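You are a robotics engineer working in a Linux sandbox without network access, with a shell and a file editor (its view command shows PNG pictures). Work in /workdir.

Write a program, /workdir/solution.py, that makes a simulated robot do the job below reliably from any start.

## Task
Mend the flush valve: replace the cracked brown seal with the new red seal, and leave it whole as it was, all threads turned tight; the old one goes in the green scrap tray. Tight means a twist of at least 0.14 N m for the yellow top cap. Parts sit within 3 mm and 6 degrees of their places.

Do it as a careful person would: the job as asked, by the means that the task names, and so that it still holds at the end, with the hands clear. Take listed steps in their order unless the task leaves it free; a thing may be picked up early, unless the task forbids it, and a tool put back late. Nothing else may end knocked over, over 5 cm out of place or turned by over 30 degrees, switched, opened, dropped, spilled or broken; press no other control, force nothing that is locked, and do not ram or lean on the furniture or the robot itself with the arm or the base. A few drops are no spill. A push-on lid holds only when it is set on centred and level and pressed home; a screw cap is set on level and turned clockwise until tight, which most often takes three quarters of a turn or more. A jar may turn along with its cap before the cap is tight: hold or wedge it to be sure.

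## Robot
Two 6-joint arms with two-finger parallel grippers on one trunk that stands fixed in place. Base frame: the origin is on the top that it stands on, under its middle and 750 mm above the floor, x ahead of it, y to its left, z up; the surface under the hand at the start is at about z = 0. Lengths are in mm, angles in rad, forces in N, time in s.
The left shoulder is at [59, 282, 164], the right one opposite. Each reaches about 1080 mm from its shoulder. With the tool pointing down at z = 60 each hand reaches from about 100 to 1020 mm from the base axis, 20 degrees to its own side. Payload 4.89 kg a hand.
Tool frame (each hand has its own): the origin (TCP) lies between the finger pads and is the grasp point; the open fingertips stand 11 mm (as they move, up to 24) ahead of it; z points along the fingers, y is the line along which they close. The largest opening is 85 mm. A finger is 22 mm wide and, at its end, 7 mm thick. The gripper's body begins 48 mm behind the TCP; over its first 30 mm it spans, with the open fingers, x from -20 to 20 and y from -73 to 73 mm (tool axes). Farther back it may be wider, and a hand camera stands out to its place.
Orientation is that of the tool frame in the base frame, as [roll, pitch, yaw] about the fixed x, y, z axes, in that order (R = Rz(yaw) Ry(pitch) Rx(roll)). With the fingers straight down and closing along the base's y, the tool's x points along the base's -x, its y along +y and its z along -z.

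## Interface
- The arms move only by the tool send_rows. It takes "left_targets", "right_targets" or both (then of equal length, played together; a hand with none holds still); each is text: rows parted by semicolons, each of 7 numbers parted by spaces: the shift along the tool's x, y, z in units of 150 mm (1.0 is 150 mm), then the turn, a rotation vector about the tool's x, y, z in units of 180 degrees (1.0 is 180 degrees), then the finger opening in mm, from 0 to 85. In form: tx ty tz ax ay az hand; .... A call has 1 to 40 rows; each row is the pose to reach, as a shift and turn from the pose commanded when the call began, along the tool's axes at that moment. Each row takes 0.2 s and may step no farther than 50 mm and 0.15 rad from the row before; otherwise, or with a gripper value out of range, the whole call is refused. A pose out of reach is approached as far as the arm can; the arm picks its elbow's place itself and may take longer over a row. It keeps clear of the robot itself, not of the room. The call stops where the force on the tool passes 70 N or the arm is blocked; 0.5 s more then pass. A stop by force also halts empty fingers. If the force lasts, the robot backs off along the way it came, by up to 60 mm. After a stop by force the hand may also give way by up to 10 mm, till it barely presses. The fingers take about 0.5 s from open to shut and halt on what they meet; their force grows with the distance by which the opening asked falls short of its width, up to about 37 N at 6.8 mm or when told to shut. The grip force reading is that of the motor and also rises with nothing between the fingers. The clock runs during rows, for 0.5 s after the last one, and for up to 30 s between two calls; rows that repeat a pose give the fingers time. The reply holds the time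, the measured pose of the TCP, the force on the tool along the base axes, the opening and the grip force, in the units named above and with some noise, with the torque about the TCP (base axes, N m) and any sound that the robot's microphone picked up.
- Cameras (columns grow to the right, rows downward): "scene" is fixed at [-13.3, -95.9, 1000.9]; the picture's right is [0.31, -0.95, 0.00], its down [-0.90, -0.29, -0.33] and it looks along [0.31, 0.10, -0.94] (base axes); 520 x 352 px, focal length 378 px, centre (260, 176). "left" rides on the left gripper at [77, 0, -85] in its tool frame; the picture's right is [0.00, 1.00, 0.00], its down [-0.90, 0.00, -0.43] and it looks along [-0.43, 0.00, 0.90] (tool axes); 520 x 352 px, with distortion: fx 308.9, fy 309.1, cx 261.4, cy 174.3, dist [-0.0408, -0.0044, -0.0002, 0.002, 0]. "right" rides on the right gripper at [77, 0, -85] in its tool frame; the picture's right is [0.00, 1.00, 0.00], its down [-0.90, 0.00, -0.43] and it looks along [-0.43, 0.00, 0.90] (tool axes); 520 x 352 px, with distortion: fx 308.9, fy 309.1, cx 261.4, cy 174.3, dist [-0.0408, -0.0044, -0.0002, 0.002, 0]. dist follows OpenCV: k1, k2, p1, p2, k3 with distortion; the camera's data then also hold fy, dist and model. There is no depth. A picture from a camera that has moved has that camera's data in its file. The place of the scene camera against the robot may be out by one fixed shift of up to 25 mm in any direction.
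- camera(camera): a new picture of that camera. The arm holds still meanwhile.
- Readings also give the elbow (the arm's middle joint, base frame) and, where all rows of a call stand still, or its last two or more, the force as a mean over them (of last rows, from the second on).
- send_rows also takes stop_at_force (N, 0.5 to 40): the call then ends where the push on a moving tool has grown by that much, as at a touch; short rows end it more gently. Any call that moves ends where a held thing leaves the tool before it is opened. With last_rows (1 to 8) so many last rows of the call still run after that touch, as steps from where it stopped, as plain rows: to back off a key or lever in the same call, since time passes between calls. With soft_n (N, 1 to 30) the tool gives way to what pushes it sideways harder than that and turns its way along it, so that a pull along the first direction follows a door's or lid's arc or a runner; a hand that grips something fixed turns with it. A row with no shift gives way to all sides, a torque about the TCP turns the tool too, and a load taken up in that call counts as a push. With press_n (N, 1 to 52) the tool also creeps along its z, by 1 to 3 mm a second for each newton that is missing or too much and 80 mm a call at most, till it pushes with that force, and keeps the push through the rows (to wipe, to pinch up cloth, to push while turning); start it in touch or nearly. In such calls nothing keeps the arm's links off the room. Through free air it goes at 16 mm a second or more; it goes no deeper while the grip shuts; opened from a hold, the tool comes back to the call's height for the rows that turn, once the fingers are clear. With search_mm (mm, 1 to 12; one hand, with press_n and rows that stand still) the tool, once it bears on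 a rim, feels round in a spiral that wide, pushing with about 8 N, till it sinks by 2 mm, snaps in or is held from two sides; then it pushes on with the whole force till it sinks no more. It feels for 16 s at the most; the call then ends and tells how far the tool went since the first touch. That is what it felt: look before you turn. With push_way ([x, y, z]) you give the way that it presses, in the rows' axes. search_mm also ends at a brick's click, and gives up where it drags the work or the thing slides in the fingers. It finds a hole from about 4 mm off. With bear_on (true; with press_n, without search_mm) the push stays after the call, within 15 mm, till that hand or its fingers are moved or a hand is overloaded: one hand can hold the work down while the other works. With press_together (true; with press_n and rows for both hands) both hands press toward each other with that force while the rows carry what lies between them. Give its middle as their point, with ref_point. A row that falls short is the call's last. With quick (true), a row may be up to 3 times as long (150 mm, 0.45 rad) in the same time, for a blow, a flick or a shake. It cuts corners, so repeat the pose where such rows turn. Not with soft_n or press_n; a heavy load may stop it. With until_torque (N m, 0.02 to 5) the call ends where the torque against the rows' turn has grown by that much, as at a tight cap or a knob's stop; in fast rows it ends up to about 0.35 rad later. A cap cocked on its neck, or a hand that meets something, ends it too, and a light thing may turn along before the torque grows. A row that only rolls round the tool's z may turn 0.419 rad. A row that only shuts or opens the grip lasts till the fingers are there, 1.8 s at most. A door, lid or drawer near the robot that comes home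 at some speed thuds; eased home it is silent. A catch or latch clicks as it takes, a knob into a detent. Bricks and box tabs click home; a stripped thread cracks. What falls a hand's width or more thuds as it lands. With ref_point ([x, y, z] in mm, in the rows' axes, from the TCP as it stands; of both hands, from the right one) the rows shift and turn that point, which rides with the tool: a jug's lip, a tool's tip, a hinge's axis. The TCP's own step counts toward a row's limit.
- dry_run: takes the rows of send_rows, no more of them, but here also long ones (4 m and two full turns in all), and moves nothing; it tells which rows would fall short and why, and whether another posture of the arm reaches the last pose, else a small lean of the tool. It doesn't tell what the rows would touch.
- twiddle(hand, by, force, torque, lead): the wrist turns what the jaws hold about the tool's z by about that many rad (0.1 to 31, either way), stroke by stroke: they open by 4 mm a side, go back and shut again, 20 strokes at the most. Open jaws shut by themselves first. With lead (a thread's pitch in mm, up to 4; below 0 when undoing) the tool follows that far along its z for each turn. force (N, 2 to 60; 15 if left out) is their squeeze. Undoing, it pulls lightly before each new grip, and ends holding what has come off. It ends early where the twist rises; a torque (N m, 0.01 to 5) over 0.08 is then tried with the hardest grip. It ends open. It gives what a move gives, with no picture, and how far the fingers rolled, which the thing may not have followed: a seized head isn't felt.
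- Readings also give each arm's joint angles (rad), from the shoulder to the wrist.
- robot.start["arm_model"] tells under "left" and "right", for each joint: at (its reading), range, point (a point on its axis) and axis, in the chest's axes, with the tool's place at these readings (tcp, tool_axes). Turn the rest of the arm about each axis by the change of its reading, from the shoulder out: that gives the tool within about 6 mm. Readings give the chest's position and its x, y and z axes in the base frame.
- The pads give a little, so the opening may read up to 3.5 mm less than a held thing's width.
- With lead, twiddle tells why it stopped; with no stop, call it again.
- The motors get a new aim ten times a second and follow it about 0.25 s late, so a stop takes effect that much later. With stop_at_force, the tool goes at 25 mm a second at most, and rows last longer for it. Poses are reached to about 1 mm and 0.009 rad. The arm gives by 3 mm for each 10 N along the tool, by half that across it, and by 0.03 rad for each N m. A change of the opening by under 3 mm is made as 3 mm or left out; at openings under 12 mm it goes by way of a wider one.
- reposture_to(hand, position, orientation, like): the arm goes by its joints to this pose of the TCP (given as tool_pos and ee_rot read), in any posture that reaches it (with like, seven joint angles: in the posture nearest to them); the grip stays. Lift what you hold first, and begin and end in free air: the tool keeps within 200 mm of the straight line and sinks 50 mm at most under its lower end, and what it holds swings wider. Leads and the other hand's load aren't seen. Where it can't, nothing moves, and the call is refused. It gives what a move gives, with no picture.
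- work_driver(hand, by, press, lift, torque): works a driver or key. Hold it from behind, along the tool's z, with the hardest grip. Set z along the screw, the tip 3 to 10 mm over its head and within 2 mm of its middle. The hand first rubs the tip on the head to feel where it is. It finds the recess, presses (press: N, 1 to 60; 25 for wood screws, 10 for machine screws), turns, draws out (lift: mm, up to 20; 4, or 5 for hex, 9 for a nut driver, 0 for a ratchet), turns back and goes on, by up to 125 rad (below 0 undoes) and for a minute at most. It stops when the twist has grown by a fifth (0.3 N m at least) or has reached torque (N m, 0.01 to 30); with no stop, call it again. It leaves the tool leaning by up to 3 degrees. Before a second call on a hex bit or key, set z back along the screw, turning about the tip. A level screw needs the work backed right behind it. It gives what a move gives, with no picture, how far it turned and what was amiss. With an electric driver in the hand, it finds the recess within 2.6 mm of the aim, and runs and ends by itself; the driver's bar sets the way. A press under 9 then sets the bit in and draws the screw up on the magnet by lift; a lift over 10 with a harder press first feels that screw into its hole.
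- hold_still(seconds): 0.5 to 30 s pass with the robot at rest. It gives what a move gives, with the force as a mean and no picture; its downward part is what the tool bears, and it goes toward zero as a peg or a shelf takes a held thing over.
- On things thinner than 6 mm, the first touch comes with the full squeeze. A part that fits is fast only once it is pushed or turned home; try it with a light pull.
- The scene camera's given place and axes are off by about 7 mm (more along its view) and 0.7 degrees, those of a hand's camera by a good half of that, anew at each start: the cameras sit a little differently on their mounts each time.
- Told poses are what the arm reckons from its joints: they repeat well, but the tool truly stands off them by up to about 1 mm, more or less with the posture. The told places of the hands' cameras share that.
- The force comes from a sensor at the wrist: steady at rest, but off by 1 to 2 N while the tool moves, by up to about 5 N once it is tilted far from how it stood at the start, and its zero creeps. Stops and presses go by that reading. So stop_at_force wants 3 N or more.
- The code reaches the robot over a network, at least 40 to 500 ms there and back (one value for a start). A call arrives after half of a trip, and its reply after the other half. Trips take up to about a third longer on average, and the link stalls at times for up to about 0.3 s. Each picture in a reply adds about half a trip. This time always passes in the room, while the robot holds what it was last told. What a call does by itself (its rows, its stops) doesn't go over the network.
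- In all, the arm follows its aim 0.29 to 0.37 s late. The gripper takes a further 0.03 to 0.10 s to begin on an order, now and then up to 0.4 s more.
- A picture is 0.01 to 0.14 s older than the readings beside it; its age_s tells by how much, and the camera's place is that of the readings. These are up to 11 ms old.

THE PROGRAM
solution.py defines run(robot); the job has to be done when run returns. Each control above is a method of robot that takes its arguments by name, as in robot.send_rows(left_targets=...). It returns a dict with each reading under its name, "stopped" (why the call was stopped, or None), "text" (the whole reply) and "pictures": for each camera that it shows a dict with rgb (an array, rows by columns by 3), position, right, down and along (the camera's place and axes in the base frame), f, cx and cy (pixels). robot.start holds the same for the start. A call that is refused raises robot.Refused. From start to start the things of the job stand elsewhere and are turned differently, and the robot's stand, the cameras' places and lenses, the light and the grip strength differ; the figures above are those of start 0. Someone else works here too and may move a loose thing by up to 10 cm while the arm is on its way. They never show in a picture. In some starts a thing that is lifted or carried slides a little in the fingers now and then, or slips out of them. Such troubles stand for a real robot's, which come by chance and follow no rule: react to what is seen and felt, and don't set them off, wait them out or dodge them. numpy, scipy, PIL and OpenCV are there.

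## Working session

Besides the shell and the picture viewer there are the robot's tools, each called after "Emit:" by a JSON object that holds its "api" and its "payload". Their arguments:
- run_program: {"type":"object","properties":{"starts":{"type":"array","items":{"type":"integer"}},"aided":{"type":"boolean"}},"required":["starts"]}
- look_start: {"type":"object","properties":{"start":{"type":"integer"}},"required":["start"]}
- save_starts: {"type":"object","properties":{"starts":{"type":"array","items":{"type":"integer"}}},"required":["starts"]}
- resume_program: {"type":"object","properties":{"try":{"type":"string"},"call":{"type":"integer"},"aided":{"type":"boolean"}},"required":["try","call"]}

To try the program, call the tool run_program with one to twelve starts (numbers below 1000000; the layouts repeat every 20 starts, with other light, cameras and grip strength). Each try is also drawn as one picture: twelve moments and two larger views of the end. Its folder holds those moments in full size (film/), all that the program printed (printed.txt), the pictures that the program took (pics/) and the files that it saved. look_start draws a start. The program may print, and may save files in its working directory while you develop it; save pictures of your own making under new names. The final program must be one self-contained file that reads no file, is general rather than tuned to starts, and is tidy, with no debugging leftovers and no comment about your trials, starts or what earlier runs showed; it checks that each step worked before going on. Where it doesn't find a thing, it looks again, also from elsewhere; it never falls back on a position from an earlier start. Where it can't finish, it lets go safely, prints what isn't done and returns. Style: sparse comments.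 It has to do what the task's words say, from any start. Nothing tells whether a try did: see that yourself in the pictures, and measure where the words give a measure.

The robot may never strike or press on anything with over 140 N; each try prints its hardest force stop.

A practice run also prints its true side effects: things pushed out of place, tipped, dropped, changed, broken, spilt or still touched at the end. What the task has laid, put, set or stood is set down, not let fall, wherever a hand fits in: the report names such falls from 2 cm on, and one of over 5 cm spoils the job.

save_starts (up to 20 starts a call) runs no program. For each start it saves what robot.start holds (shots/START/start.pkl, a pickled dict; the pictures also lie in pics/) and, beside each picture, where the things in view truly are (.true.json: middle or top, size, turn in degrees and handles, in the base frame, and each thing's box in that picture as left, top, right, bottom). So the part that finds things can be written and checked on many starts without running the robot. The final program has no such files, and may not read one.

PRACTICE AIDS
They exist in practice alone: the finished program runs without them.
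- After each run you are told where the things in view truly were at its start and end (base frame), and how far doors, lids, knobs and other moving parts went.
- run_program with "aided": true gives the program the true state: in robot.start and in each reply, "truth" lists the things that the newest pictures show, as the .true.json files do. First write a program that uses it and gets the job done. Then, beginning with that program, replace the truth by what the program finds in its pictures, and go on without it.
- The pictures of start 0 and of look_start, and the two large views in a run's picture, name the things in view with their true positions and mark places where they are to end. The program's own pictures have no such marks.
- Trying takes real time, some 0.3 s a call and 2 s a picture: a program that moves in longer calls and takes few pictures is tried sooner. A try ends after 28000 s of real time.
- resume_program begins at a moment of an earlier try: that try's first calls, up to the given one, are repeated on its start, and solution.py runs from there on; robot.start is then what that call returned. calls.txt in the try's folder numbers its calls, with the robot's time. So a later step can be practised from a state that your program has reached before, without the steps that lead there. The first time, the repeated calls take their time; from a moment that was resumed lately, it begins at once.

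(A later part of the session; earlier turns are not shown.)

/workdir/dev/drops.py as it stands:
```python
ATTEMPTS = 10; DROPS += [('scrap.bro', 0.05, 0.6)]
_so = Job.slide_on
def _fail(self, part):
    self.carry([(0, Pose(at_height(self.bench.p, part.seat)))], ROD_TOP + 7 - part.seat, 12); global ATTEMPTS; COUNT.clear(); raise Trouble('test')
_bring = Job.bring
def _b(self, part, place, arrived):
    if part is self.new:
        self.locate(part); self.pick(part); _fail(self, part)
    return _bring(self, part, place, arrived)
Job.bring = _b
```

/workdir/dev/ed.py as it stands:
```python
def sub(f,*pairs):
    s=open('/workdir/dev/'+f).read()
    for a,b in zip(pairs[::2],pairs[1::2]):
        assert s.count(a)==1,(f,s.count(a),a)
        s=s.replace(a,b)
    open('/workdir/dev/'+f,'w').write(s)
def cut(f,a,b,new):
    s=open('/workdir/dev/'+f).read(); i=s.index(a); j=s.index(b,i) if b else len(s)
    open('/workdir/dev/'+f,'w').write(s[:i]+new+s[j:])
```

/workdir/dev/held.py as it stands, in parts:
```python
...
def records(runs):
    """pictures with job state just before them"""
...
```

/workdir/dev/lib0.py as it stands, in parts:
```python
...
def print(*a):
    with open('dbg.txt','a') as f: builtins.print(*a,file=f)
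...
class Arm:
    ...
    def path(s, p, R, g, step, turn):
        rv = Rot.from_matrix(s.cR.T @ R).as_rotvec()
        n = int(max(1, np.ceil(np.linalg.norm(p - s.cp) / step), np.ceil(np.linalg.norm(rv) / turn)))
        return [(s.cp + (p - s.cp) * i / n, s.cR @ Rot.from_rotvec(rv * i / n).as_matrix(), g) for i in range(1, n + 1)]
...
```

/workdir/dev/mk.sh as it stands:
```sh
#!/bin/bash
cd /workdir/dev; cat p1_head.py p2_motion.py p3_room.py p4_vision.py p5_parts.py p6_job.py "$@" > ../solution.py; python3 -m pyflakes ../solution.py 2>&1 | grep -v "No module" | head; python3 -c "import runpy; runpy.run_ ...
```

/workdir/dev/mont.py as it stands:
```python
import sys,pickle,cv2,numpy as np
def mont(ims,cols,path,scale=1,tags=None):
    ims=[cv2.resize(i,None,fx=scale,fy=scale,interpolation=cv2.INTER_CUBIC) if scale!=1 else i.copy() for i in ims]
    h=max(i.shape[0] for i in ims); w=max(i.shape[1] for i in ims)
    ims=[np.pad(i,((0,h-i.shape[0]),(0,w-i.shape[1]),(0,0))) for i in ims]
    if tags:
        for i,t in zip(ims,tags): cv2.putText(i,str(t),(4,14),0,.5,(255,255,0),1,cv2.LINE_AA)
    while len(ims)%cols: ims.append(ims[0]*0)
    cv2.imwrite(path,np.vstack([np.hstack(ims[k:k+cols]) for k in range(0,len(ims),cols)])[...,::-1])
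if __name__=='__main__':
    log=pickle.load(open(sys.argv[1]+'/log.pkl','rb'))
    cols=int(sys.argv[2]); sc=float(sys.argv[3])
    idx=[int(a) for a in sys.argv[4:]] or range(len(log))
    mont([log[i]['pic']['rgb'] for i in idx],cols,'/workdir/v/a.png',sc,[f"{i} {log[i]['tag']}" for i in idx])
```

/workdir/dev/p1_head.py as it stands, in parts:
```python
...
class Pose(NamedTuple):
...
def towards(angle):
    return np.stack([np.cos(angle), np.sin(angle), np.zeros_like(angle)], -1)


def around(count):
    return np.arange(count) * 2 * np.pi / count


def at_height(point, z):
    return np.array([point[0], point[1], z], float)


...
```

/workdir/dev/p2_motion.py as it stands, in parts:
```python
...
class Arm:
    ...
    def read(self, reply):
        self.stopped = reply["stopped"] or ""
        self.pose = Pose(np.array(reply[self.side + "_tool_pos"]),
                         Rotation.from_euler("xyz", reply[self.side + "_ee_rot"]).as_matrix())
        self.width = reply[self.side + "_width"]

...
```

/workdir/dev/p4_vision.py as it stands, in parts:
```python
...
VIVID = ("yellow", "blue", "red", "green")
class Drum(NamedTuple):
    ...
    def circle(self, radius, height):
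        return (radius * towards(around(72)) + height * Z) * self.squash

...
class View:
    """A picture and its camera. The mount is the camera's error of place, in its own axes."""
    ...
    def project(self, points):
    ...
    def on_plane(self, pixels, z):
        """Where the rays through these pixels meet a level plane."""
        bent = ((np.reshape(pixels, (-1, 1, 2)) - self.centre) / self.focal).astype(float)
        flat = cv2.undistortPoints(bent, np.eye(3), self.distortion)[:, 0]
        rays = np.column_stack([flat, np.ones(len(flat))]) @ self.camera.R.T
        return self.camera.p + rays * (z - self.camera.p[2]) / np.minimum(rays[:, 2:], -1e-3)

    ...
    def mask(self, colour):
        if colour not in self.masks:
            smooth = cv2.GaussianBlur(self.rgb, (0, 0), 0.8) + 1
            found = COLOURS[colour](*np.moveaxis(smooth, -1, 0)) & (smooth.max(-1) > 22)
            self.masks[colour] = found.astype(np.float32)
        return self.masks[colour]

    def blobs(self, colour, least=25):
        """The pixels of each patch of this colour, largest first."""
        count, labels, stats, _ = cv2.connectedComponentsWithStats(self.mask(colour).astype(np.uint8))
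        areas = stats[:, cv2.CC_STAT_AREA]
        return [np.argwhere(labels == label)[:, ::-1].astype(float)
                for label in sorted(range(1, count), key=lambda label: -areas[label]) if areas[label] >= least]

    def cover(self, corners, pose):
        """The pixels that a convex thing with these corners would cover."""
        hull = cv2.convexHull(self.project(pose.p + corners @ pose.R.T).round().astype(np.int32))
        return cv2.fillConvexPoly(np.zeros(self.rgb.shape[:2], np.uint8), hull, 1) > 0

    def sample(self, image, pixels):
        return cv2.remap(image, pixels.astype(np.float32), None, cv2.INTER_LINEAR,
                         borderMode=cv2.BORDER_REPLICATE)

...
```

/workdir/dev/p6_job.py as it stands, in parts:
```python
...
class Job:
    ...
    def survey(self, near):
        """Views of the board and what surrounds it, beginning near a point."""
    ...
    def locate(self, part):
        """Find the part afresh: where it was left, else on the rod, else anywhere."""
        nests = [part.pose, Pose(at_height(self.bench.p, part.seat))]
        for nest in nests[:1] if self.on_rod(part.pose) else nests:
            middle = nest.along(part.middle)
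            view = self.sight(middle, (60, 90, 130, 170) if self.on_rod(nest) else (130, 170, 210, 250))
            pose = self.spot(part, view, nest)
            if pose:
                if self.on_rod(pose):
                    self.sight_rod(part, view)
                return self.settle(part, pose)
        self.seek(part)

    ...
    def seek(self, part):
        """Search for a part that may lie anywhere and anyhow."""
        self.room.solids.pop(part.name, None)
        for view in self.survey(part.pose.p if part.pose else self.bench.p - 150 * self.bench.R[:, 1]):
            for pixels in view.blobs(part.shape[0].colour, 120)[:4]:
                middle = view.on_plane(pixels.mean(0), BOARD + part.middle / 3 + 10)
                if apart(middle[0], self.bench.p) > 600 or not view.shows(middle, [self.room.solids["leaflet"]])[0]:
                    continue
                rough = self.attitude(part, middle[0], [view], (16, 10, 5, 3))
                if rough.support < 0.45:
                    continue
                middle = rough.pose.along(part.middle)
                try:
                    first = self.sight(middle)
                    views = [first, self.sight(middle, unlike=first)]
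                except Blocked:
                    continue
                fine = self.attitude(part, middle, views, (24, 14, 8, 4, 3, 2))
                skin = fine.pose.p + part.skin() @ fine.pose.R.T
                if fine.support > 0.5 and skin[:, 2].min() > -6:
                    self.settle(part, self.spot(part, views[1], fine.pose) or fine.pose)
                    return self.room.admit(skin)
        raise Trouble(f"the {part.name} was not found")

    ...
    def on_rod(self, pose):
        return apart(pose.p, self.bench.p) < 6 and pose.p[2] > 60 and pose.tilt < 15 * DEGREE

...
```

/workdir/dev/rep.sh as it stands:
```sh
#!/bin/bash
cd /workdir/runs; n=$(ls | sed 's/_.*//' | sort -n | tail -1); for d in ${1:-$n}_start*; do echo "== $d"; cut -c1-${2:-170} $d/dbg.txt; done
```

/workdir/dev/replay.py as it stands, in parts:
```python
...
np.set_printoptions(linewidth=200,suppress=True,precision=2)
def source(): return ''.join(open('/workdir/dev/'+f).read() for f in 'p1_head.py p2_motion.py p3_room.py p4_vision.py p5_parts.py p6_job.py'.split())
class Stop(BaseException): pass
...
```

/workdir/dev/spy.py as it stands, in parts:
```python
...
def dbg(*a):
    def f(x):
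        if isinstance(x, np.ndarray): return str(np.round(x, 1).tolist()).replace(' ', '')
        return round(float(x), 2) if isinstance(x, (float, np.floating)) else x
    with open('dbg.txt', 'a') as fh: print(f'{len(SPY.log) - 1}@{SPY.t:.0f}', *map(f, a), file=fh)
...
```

```bash
cd /workdir/dev; ./rep.sh "" 170 | cut -c1-170
```

```text
== 022_start52
101@265 DROP scrap.bro 0.34 from [-6.7,116.3,160.9] to [-4.0,73.4,28.0] 43
160@386 seek brown seal err [26.8,-128.4,-16.6] tilt 0 43 0.47/2
164@392 TROUBLE pick.bro there is no clear way for the arm [239.0,208.2,257.3]
225@526 seek brown seal err [-38.5,-46.7,7.0] tilt 68 43 0.45/2
232@537 spot brown seal err [-40.6,-48.6,7.0] tilt 78 43 0.58/2
234@541 TROUBLE pick.bro the fingers met something on their way [219.0,85.7,68.2]
240@550 spot brown seal err [-39.8,-46.0,7.0] tilt 72 42 0.96/2
244@555 spot brown seal err [-44.1,-54.3,7.0] tilt 85 42 0.66/2
244@555 TROUBLE pick.bro it is not where it was [230.7,97.6,85.5]
250@565 spot brown seal err [-45.3,-57.1,7.0] tilt 84 42 0.61/2
251@565 TROUBLE pick.bro there is no clear way for the arm [207.4,64.6,204.7]
255@570 spot brown seal err [-45.7,-68.9,7.1] tilt 84 42 0.62/2
256@570 TROUBLE pick.bro there is no clear way for the arm [205.5,62.0,204.8]
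260@575 spot brown seal err [-46.1,-71.0,7.1] tilt 83 42 0.66/2
261@575 TROUBLE pick.bro there is no clear way for the arm [205.4,49.7,204.9]
265@579 spot brown seal err [-45.5,-73.1,7.1] tilt 83 42 0.64/2
269@583 GAVE UP
== 022_start53
101@276 DROP scrap.bro 0.33 from [-14.4,101.4,169.0] to [-7.9,77.1,26.0] 37
153@388 seek brown seal err [34.9,-82.2,-2.0] tilt 0 37 0.47/2
154@388 TROUBLE pick.bro there is no clear way for the arm [244.4,32.2,196.7]
254@622 TROUBLE locate.bro/seek.bro the brown seal was not found [222.3,316.2,257.5]
323@774 seek brown seal err [-13.5,-148.1,-14.9] tilt 0 37 0.40/2
327@780 TROUBLE pick.bro there is no clear way for the arm [190.9,213.4,258.0]
349@822 spot brown seal err [-38.2,-80.3,-1.5] tilt 87 37 0.85/2
349@822 seek brown seal err [-38.2,-80.3,-1.5] tilt 87 37 0.00/0
350@822 TROUBLE pick.bro there is no clear way for the arm [183.4,23.7,193.2]
372@860 seek brown seal err [-14.1,-92.1,-8.5] tilt 0 37 0.53/2
373@860 TROUBLE pick.bro there is no clear way for the arm [182.1,24.6,225.5]
459@1035 seek brown seal err [32.0,-144.8,-12.7] tilt 0 37 0.47/2
463@1041 GAVE UP
== 022_start54
101@262 DROP scrap.bro 0.25 from [-8.4,92.7,193.8] to [-1.9,84.8,23.0] 151
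115@286 seek brown seal err [-0.6,-0.5,-0.9] tilt 27 151 0.84/2
166@370 END cpu 31 dry 0
== 022_start55
80@253 hold carry lif SLID err [0.7,-0.8,0.9] tilt 1 1 in [3.9,-0.2,25.2] -11 w 21.3 az -75 0.93/64
104@306 DROP scrap.bro 0.09 from [-7.9,59.4,214.0] to [-0.6,1.1,75.0] 0
157@414 seek brown seal err [24.9,-38.6,-59.5] tilt 0 0 0.47/2
161@422 TROUBLE pick.bro there is no clear way for the arm [240.2,207.8,258.2]
215@522 END cpu 56 dry 0
== 022_start58
101@302 DROP scrap.bro 0.42 from [-9.6,141.9,132.6] to [-12.5,94.5,26.0] 37
115@333 seek brown seal err [0.4,0.4,0.2] tilt 37 37 0.96/2
166@436 END cpu 31 dry 0
== 022_start62
102@313 DROP scrap.bro 0.1 from [63.3,59.3,214.9] to [64.7,107.3,25.0] 33
131@386 seek brown seal err [0.0,0.6,-0.0] tilt 34 33 0.93/2
173@486 hold carry red SLID err [-0.4,-0.7,-0.6] tilt 3 3 in [1.3,-0.1,9.4] -31 w 51.5 az 45 0.93/1
173@486 TROUBLE carry there is no clear way for the arm [259.9,201.1,211.9]
184@513 END cpu 54 dry 0
```

```bash
cd /workdir/dev; cat > t8.py <<'E'
from t2 import *
ims=[];tags=[]
for run,lo,hi in (('022_start52',102,125),('022_start53',102,125)):
    n=0
    for d in records([run]):
        if lo<=d['i']<=hi and 'seek' in d['tag'] and n<3:
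            v=View(d['pic'],d['mount']); n+=1; t=d['truth'].get('cracked brown seal')
            im=v.rgb.astype(np.uint8).copy(); m=im.copy(); m[v.mask('brown')>0]=(255,0,255)
            if t: cv2.circle(m,tuple(v.project(np.array(t['centre'])).astype(int)),35,(0,255,0),1)
            ims+= [im,m] if n<3 else []; tags+=[f"{run[-2:]} {d['i']}",''] if n<3 else []
mont(ims,4,'/workdir/v/a.png',0.85,tags)
E
python3 t8.py
```

```text
(no output)
```

View /workdir/v/a.png

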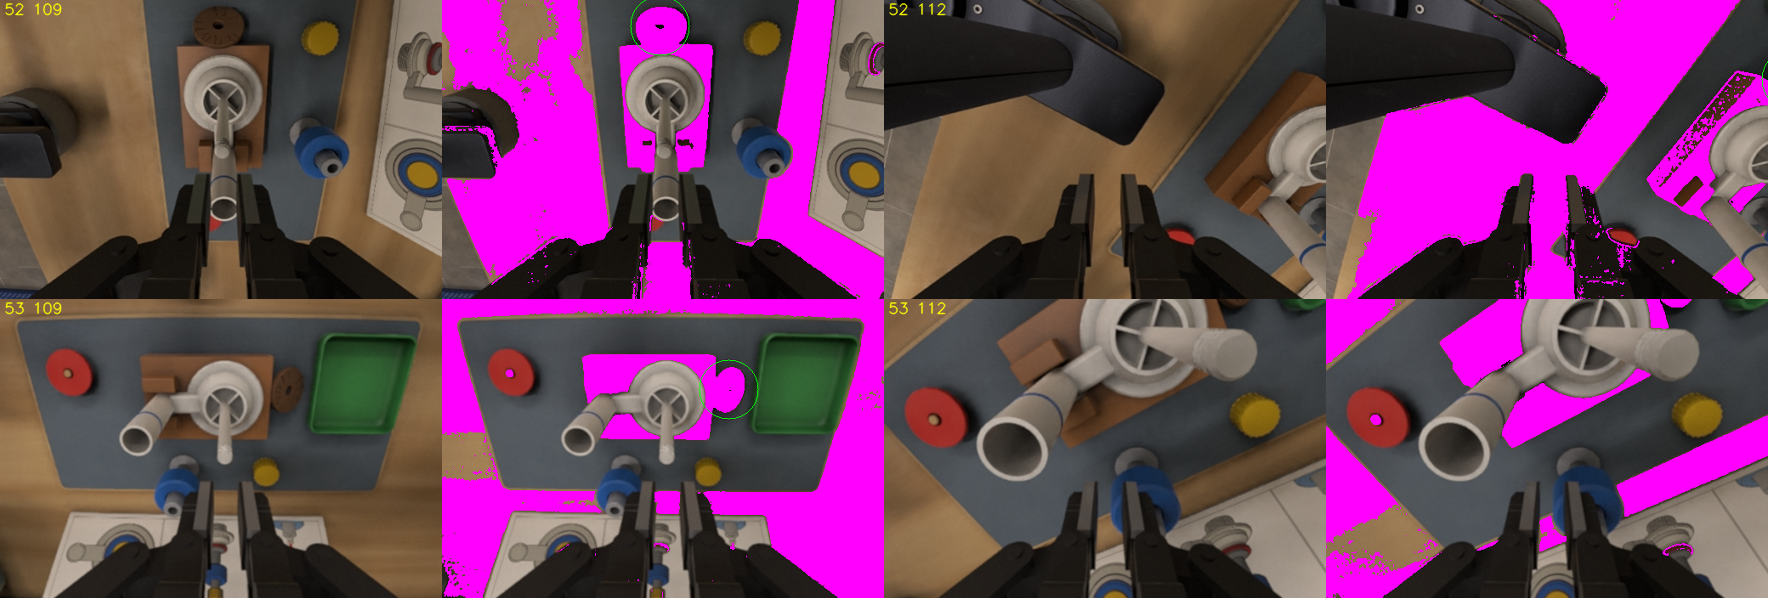

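```bash
cd /workdir/dev; python3 - <<'E'
from ed import *
cut('p4_vision.py','    def blobs(self, colour, least=25):','    def cover(',
'''    def blobs(self, colour, least=25, brightest=256):
        """The pixels of each patch of this colour, largest first."""
        mask = self.mask(colour) * (cv2.GaussianBlur(self.rgb[..., 0], (0, 0), 1.5) < brightest)
        count, labels, stats, _ = cv2.connectedComponentsWithStats(mask.astype(np.uint8))
        areas = stats[:, cv2.CC_STAT_AREA]
        return [np.argwhere(labels == label)[:, ::-1].astype(float)
                for label in sorted(range(1, count), key=lambda label: -areas[label]) if areas[label] >= least]

    def discs(self, colour, diameter):
        """Patches shaped like such a disc, set off from wood of like colour by being darker; the best first."""
        found = []
        for brightest in np.geomspace(30, 256, 18):
            for pixels in self.blobs(colour, 200, brightest):
                short, long = 4 * np.sqrt(np.linalg.eigvalsh(np.cov(pixels.T)) + 0.1)
                distance = (self.on_plane(pixels.mean(0), 25)[0] - self.camera.p) @ self.camera.axis
                flaw = abs(long * distance / self.focal[0] / diameter - 1) + 1 - len(pixels) * 4 / (np.pi * short * long)
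                if flaw < 0.3 and short > 0.35 * long:
                    found.append((flaw, pixels))
        return [pixels for _, pixels in sorted(found, key=lambda disc: disc[0])]

''')
E
cat > t9.py <<'E'
from t2 import *
runs=sorted(os.path.basename(p) for p in glob.glob('/workdir/runs/0[12][0-9]_*') if os.path.exists(p+'/log.pkl') and 'seek brown' in open(p+'/dbg.txt').read())
import collections
for run in runs:
    c=collections.Counter(); ex=[]
    for d in records([run]):
        if 'seek.bro' not in d['tag'] or sum(c.values())>=24: continue
        v=View(d['pic'],d['mount']); t=d['truth'].get('cracked brown seal'); D=v.discs('brown',56)
        px=v.project(np.array(t['centre'])) if t else None
        ins=t is not None and (px>15).all() and (px<v.size-15).all()
        hit=[ins and np.linalg.norm(p.mean(0)-px)<15 for p in D]
        k=('in' if ins else 'out', 'first' if hit[:1]==[True] else 'later' if any(hit) else 'false' if D else 'none'); c[k]+=1
        if k[1] in('false','later'): ex.append((d['i'],v.on_plane(D[0].mean(0),25)[0].round().tolist()[:2]))
    print(run,dict(c),ex[:3])
E
python3 t9.py
```

```text
017_start61 {('in', 'later'): 1, ('out', 'none'): 2, ('in', 'first'): 1, ('out', 'false'): 2} [(230, [246.0, -29.0]), (242, [240.0, -230.0]), (245, [240.0, -48.0])]
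017_start64 {('in', 'first'): 9, ('out', 'false'): 5, ('out', 'none'): 1, ('in', 'false'): 1, ('in', 'later'): 4, ('in', 'none'): 4} [(192, [188.0, -206.0]), (198, [270.0, -173.0]), (201, [121.0, 17.0])]
017_start67 {('out', 'false'): 1, ('in', 'later'): 1, ('in', 'false'): 1, ('in', 'none'): 1, ('out', 'none'): 1, ('in', 'first'): 1} [(181, [284.0, 208.0]), (184, [518.0, -302.0]), (187, [83.0, 13.0])]
022_start52 {('in', 'false'): 3, ('out', 'false'): 9, ('out', 'none'): 7, ('in', 'later'): 2, ('in', 'none'): 2, ('in', 'first'): 1} [(109, [284.0, -27.0]), (112, [418.0, -112.0]), (118, [126.0, -259.0])]
022_start53 {('in', 'first'): 6, ('out', 'false'): 4, ('in', 'later'): 5, ('out', 'none'): 2, ('in', 'false'): 4, ('in', 'none'): 3} [(112, [236.0, -17.0]), (115, [92.0, -1.0]), (118, [229.0, -28.0])]
022_start54 {('in', 'first'): 3} []
022_start55 {('in', 'false'): 10, ('out', 'none'): 2, ('out', 'false'): 3, ('in', 'none'): 1} [(112, [459.0, -270.0]), (118, [280.0, 85.0]), (121, [279.0, -29.0])]
022_start58 {('in', 'first'): 3} []
022_start62 {('out', 'false'): 1, ('out', 'none'): 2, ('in', 'first'): 4, ('in', 'none'): 1} [(110, [222.0, 110.0])]
```

```bash
cd /workdir/dev; python3 - <<'E'
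from ed import *
cut('p4_vision.py','    def discs(self, colour, diameter):','    def cover(',
'''    def discs(self, colour, diameter):
        """Patches shaped like such a disc, and darker than any wood of like colour around them; the best first."""
        found = []
        for brightest in np.geomspace(30, 256, 18):
            for pixels in self.blobs(colour, 200, brightest):
                middle, (spreads, axes) = pixels.mean(0), np.linalg.eigh(np.cov(pixels.T) + 0.1 * np.eye(2))
                short, long = radii = 2 * np.sqrt(spreads)
                size = 2 * long * (self.on_plane(middle, 25)[0] - self.camera.p) @ self.camera.axis / self.focal[0]
                inner, outer = ((middle + towards(around(48))[:, :2] * (radii + by) @ axes.T)[None] for by in (-3, 3))
                alike = self.sample(self.rgb[..., 0], outer) < 1.2 * self.sample(self.rgb[..., 0], inner)
                flaws = (size / diameter - 1, len(pixels) / (np.pi * short * long) - 1,
                         np.mean(alike * self.sample(self.mask(colour), outer)))
                if np.abs(flaws).sum() < 0.45 and short > 0.35 * long:
                    found.append((np.abs(flaws).sum(), pixels))
        return [pixels for _, pixels in sorted(found, key=lambda disc: disc[0])]

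'''.replace("2 * long * (self.on_plane(middle, 25)[0] - self.camera.p) @ self.camera.axis / self.focal[0]","2 * long / self.focal[0] * ((self.on_plane(middle, 25)[0] - self.camera.p) @ self.camera.axis)"))
E
python3 t9.py
```

```text
017_start61 {('in', 'later'): 1, ('out', 'none'): 4, ('in', 'first'): 1} [(230, [246.0, -29.0])]
017_start64 {('in', 'first'): 9, ('out', 'none'): 4, ('in', 'later'): 3, ('in', 'none'): 5, ('out', 'false'): 2, ('in', 'false'): 1} [(198, [297.0, 35.0]), (204, [-65.0, 32.0]), (222, [209.0, 21.0])]
017_start67 {('out', 'false'): 1, ('in', 'first'): 2, ('in', 'none'): 2, ('out', 'none'): 1} [(181, [75.0, 21.0])]
022_start52 {('in', 'none'): 4, ('out', 'false'): 3, ('out', 'none'): 13, ('in', 'first'): 3, ('in', 'false'): 1} [(112, [418.0, -112.0]), (139, [315.0, -7.0]), (148, [420.0, 46.0])]
022_start53 {('in', 'first'): 9, ('out', 'none'): 3, ('in', 'false'): 2, ('out', 'false'): 3, ('in', 'later'): 2, ('in', 'none'): 5} [(118, [171.0, -43.0]), (121, [253.0, -33.0]), (127, [250.0, -14.0])]
022_start54 {('in', 'first'): 3} []
022_start55 {('in', 'none'): 5, ('out', 'none'): 2, ('out', 'false'): 3, ('in', 'false'): 6} [(118, [280.0, 85.0]), (124, [216.0, 26.0]), (127, [218.0, -42.0])]
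022_start58 {('in', 'first'): 3} []
022_start62 {('out', 'false'): 1, ('out', 'none'): 2, ('in', 'first'): 4, ('in', 'none'): 1} [(110, [222.0, 110.0])]
```

```bash
cd /workdir/dev; python3 - <<'E'
from ed import *
sub('p6_job.py',
'''        nests = [part.pose, Pose(at_height(self.bench.p, part.seat))]
        for nest in nests[:1] if self.on_rod(part.pose) else nests:
''','''        for nest in (part.pose, Pose(at_height(self.bench.p, part.seat))):
''',
'''        self.room.solids.pop(part.name, None)
        for view in self.survey(''','''        self.room.solids.pop(part.name, None)
        colour = part.shape[0].colour
        for view in self.survey(''',
'''            for pixels in view.blobs(part.shape[0].colour, 120)[:4]:''',
'''            for pixels in view.blobs(colour, 120)[:4] if colour in VIVID else view.discs(colour, part.width)[:2]:''',
'''                if fine.support > 0.5 and skin''','''                if fine.support > (0.5 if colour in VIVID else 0.68) and fine.seen > 0.25 and skin''')
E
echo "DROPS += [('scrap.bro', 0.05, 0.6)]
_bring = Job.bring
def _b(self, part, place, arrived):
    if part is self.new: raise Trouble('test')
    return _bring(self, part, place, arrived)
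Job.bring = _b" > drops.py; ./mk.sh spy.py drops.py; awk 'length>120{print FILENAME": "FNR}' p*.py
```

```text
(no output)
```

Emit:
{"api": "run_program", "payload": {"starts": [52,53,55,79], "aided": true}}

```text
start 52: the program ran to its end; ended at 352 s after 152 calls; force stops 0; side effects: none; picture: runs/023_start52/film.png
truly, at the start (base frame, mm): new red seal middle [225.0, -145.0, 25.0], turned -90.0 degrees; grey lift tube middle [255.0, 45.0, 128.0], turned -90.0 degrees; blue float middle [255.0, 45.0, 141.0], turned -90.0 degrees; yellow top cap middle [255.0, 45.0, 190.0], turned -90.0 degrees; cracked brown seal middle [255.0, 45.0, 75.0], turned -90.0 degrees; valve scrap top [240.0, 210.0, 12.0], turned -90.0 degrees; pale blue wash basin middle [530.0, -537.0, 50.0], turned -90.0 degrees; small orange t-shirt middle [529.0, -546.0, 36.0], its own corners (two of the hem, then the upper outer ends) [[615.0, -532.0, 6.0], [537.0, -550.0, 5.0], [481.0, -447.0, 5.0], [586.0, -620.0, 5.0]], the middle of its top edge [439.0, -518.0, 6.0], 21% lying open; green scrap tray middle [240.0, 210.0, 21.0], turned -90.0 degrees; flush valve body middle [255.0, 26.0, 103.0], turned -90.0 degrees; flush valve leaflet middle [558.0, 61.0, 133.0], turned -83.0 degrees; valve repair board middle [285.0, 35.0, 31.0], turned -90.0 degrees
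truly, at the end (base frame, mm): new red seal middle [225.0, -145.0, 25.0], turned -90.0 degrees; grey lift tube middle [366.0, -14.0, 58.0], turned -89.0 degrees; blue float middle [366.0, -14.0, 71.0], turned -89.0 degrees; yellow top cap middle [367.0, 107.0, 19.0], turned 51.0 degrees; cracked brown seal middle [238.0, 208.0, 15.0], turned -138.0 degrees; valve scrap top [240.0, 210.0, 12.0], turned -90.0 degrees; green scrap tray middle [240.0, 210.0, 21.0], turned -90.0 degrees; small orange t-shirt middle [529.0, -546.0, 36.0], its own corners (two of the hem, then the upper outer ends) [[615.0, -532.0, 6.0], [537.0, -550.0, 5.0], [481.0, -447.0, 5.0], [586.0, -620.0, 5.0]], the middle of its top edge [439.0, -518.0, 6.0], 21% lying open; pale blue wash basin middle [530.0, -537.0, 50.0], turned -90.0 degrees; flush valve body middle [255.0, 27.0, 103.0], turned -89.0 degrees; flush valve leaflet middle [558.0, 61.0, 133.0], turned -83.0 degrees
brown seal: the part slipped out of the fingers
Stopped: test. Not done: fit the new seal; refit the lift tube and float; screw the cap on tight; see that the old seal is still in the tray.

start 53: the program ran to its end; ended at 372 s after 159 calls; force stops 0; side effects: none; picture: runs/023_start53/film.png
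truly, at the start (base frame, mm): new red seal middle [175.0, -145.0, 25.0], turned -90.0 degrees; grey lift tube middle [205.0, 45.0, 128.0], turned -90.0 degrees; blue float middle [205.0, 45.0, 141.0], turned -90.0 degrees; yellow top cap middle [205.0, 45.0, 190.0], turned -90.0 degrees; cracked brown seal middle [205.0, 45.0, 75.0], turned -90.0 degrees; valve scrap top [190.0, 210.0, 12.0], turned -90.0 degrees; flush valve leaflet middle [503.0, -2.0, 133.0], turned -90.0 degrees; pale blue wash basin middle [480.0, -537.0, 50.0], turned -90.0 degrees; small orange t-shirt middle [479.0, -546.0, 36.0], its own corners (two of the hem, then the upper outer ends) [[565.0, -532.0, 6.0], [487.0, -550.0, 5.0], [431.0, -447.0, 5.0], [536.0, -620.0, 5.0]], the middle of its top edge [389.0, -518.0, 6.0], 21% lying open; green scrap tray middle [190.0, 210.0, 21.0], turned -90.0 degrees
truly, at the end (base frame, mm): grey lift tube middle [317.0, -14.0, 58.0], turned -88.0 degrees; blue float middle [316.0, -14.0, 71.0], turned -88.0 degrees; yellow top cap middle [316.0, 106.0, 19.0], turned -80.0 degrees; cracked brown seal middle [189.0, 213.0, 15.0], turned -125.0 degrees; valve scrap top [190.0, 210.0, 12.0], turned -90.0 degrees; small orange t-shirt middle [479.0, -546.0, 36.0], its own corners (two of the hem, then the upper outer ends) [[565.0, -532.0, 6.0], [487.0, -550.0, 5.0], [431.0, -447.0, 5.0], [536.0, -620.0, 5.0]], the middle of its top edge [389.0, -518.0, 6.0], 21% lying open; pale blue wash basin middle [480.0, -537.0, 50.0], turned -90.0 degrees; green scrap tray middle [190.0, 210.0, 21.0], turned -90.0 degrees; flush valve body middle [205.0, 27.0, 103.0], turned -89.0 degrees
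brown seal: the part slipped out of the fingers
brown seal: the fingers met something on their way
Stopped: test. Not done: fit the new seal; refit the lift tube and float; screw the cap on tight; see that the old seal is still in the tray.

start 55: the program ran to its end; ended at 359 s after 136 calls; force stops 0; side effects: none; picture: runs/023_start55/film.png
truly, at the start (base frame, mm): new red seal middle [225.0, -145.0, 25.0], turned -90.0 degrees; grey lift tube middle [255.0, 45.0, 128.0], turned -90.0 degrees; blue float middle [255.0, 45.0, 141.0], turned -90.0 degrees; yellow top cap middle [255.0, 45.0, 190.0], turned -90.0 degrees; cracked brown seal middle [255.0, 45.0, 75.0], turned -90.0 degrees; valve scrap top [240.0, 210.0, 12.0], turned -90.0 degrees; flush valve leaflet middle [571.0, -11.0, 133.0], turned -91.0 degrees; pale blue wash basin middle [530.0, -537.0, 50.0], turned -90.0 degrees; small orange t-shirt middle [529.0, -546.0, 36.0], its own corners (two of the hem, then the upper outer ends) [[615.0, -532.0, 6.0], [537.0, -550.0, 5.0], [481.0, -447.0, 5.0], [586.0, -620.0, 5.0]], the middle of its top edge [439.0, -518.0, 6.0], 21% lying open; green scrap tray middle [240.0, 210.0, 21.0], turned -90.0 degrees; flush valve body middle [255.0, 26.0, 103.0], turned -90.0 degrees; valve repair board middle [285.0, 35.0, 31.0], turned -90.0 degrees
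truly, at the end (base frame, mm): new red seal middle [225.0, -145.0, 25.0], turned -90.0 degrees; grey lift tube middle [366.0, -14.0, 58.0], turned -89.0 degrees; blue float middle [366.0, -14.0, 71.0], turned -89.0 degrees; yellow top cap middle [366.0, 106.0, 19.0], turned 30.0 degrees; cracked brown seal middle [240.0, 210.0, 15.0], turned -97.0 degrees; valve scrap top [240.0, 210.0, 12.0], turned -90.0 degrees; green scrap tray middle [240.0, 210.0, 21.0], turned -90.0 degrees; small orange t-shirt middle [529.0, -546.0, 36.0], its own corners (two of the hem, then the upper outer ends) [[615.0, -532.0, 6.0], [537.0, -550.0, 5.0], [481.0, -447.0, 5.0], [586.0, -620.0, 5.0]], the middle of its top edge [439.0, -518.0, 6.0], 21% lying open; pale blue wash basin middle [530.0, -537.0, 50.0], turned -90.0 degrees; flush valve body middle [255.0, 27.0, 103.0], turned -89.0 degrees
brown seal: the part slipped out of the fingers
Stopped: test. Not done: fit the new seal; refit the lift tube and float; screw the cap on tight; see that the old seal is still in the tray.

start 79: the program ran to its end; ended at 348 s after 149 calls; force stops 0; side effects: none; picture: runs/023_start79/film.png
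truly, at the start (base frame, mm): grey lift tube middle [155.0, 45.0, 128.0], turned -90.0 degrees; blue float middle [155.0, 45.0, 141.0], turned -90.0 degrees; yellow top cap middle [155.0, 45.0, 190.0], turned -90.0 degrees; cracked brown seal middle [155.0, 45.0, 75.0], turned -90.0 degrees; flush valve leaflet middle [431.0, -14.0, 133.0], turned -89.0 degrees; pale blue wash basin middle [430.0, -537.0, 50.0], turned -90.0 degrees; small orange t-shirt middle [429.0, -546.0, 36.0], its own corners (two of the hem, then the upper outer ends) [[515.0, -532.0, 6.0], [437.0, -550.0, 5.0], [381.0, -447.0, 5.0], [486.0, -620.0, 5.0]], the middle of its top edge [339.0, -518.0, 6.0], 21% lying open
truly, at the end (base frame, mm): new red seal middle [125.0, -145.0, 25.0], turned -90.0 degrees; cracked brown seal middle [139.0, 208.0, 15.0], turned -15.0 degrees; valve scrap top [140.0, 210.0, 12.0], turned -90.0 degrees; small orange t-shirt middle [429.0, -546.0, 36.0], its own corners (two of the hem, then the upper outer ends) [[515.0, -532.0, 6.0], [437.0, -550.0, 5.0], [381.0, -447.0, 5.0], [486.0, -620.0, 5.0]], the middle of its top edge [339.0, -518.0, 6.0], 21% lying open; pale blue wash basin middle [430.0, -537.0, 50.0], turned -90.0 degrees; green scrap tray middle [140.0, 210.0, 21.0], turned -90.0 degrees; clothes peg middle [182.0, -778.0, 110.0], turned -89.0 degrees; flush valve leaflet middle [431.0, -14.0, 133.0], turned -89.0 degrees; clothes peg jaw middle [171.0, -778.0, 110.0], turned to -0.0 degrees (shut 0.0, open 18.0)
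truly, parts that move: clothes peg jaw turns from 0 (shut) to 18 (open) degrees: -0 at the start, -0 to -0 on the way, -0 at the end
brown seal: the part slipped out of the fingers
Stopped: test. Not done: fit the new seal; refit the lift tube and float; screw the cap on tight; see that the old seal is still in the tray.
```

```bash
cd /workdir/dev; ./rep.sh "" 170 | cut -c1-170
```

```text
== 023_start52
101@266 DROP scrap.bro 0.34 from [-8.6,124.2,152.8] to [-7.1,74.2,28.0] 43
122@307 seek brown seal err [0.1,-0.3,-0.1] tilt 43 43 0.93/2
150@352 END cpu 27 dry 0
== 023_start53
101@278 DROP scrap.bro 0.33 from [-1.6,103.4,171.2] to [-1.9,73.0,28.0] 43
118@307 seek brown seal err [-0.4,0.0,1.1] tilt 44 43 0.76/2
126@323 TROUBLE pick.bro the fingers met something on their way [198.6,122.1,47.1]
157@372 END cpu 27 dry 0
== 023_start55
102@295 DROP scrap.bro 0.09 from [0.8,59.9,214.3] to [-0.0,0.9,75.0] 0
134@359 END cpu 26 dry 0
== 023_start79
101@257 DROP scrap.bro 0.33 from [-15.8,100.2,170.3] to [-7.6,69.5,29.0] 48
118@284 seek brown seal err [-0.5,-0.5,1.3] tilt 50 48 0.97/2
128@304 hold pick.bro bro SLID err [3.6,-0.4,0.9] tilt 53 53 in [0.7,-2.0,17.1] -37 w 52.6 az -70 0.70/1
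147@348 END cpu 28 dry 0
```

```bash
cd /workdir/dev; ./mk.sh; grep -n -i -E "truth|open\(|pickle|spy|dbg" ../solution.py; wc -l ../solution.py; cp ../solution.py final_v1.py
```

```text
1393 ../solution.py
```

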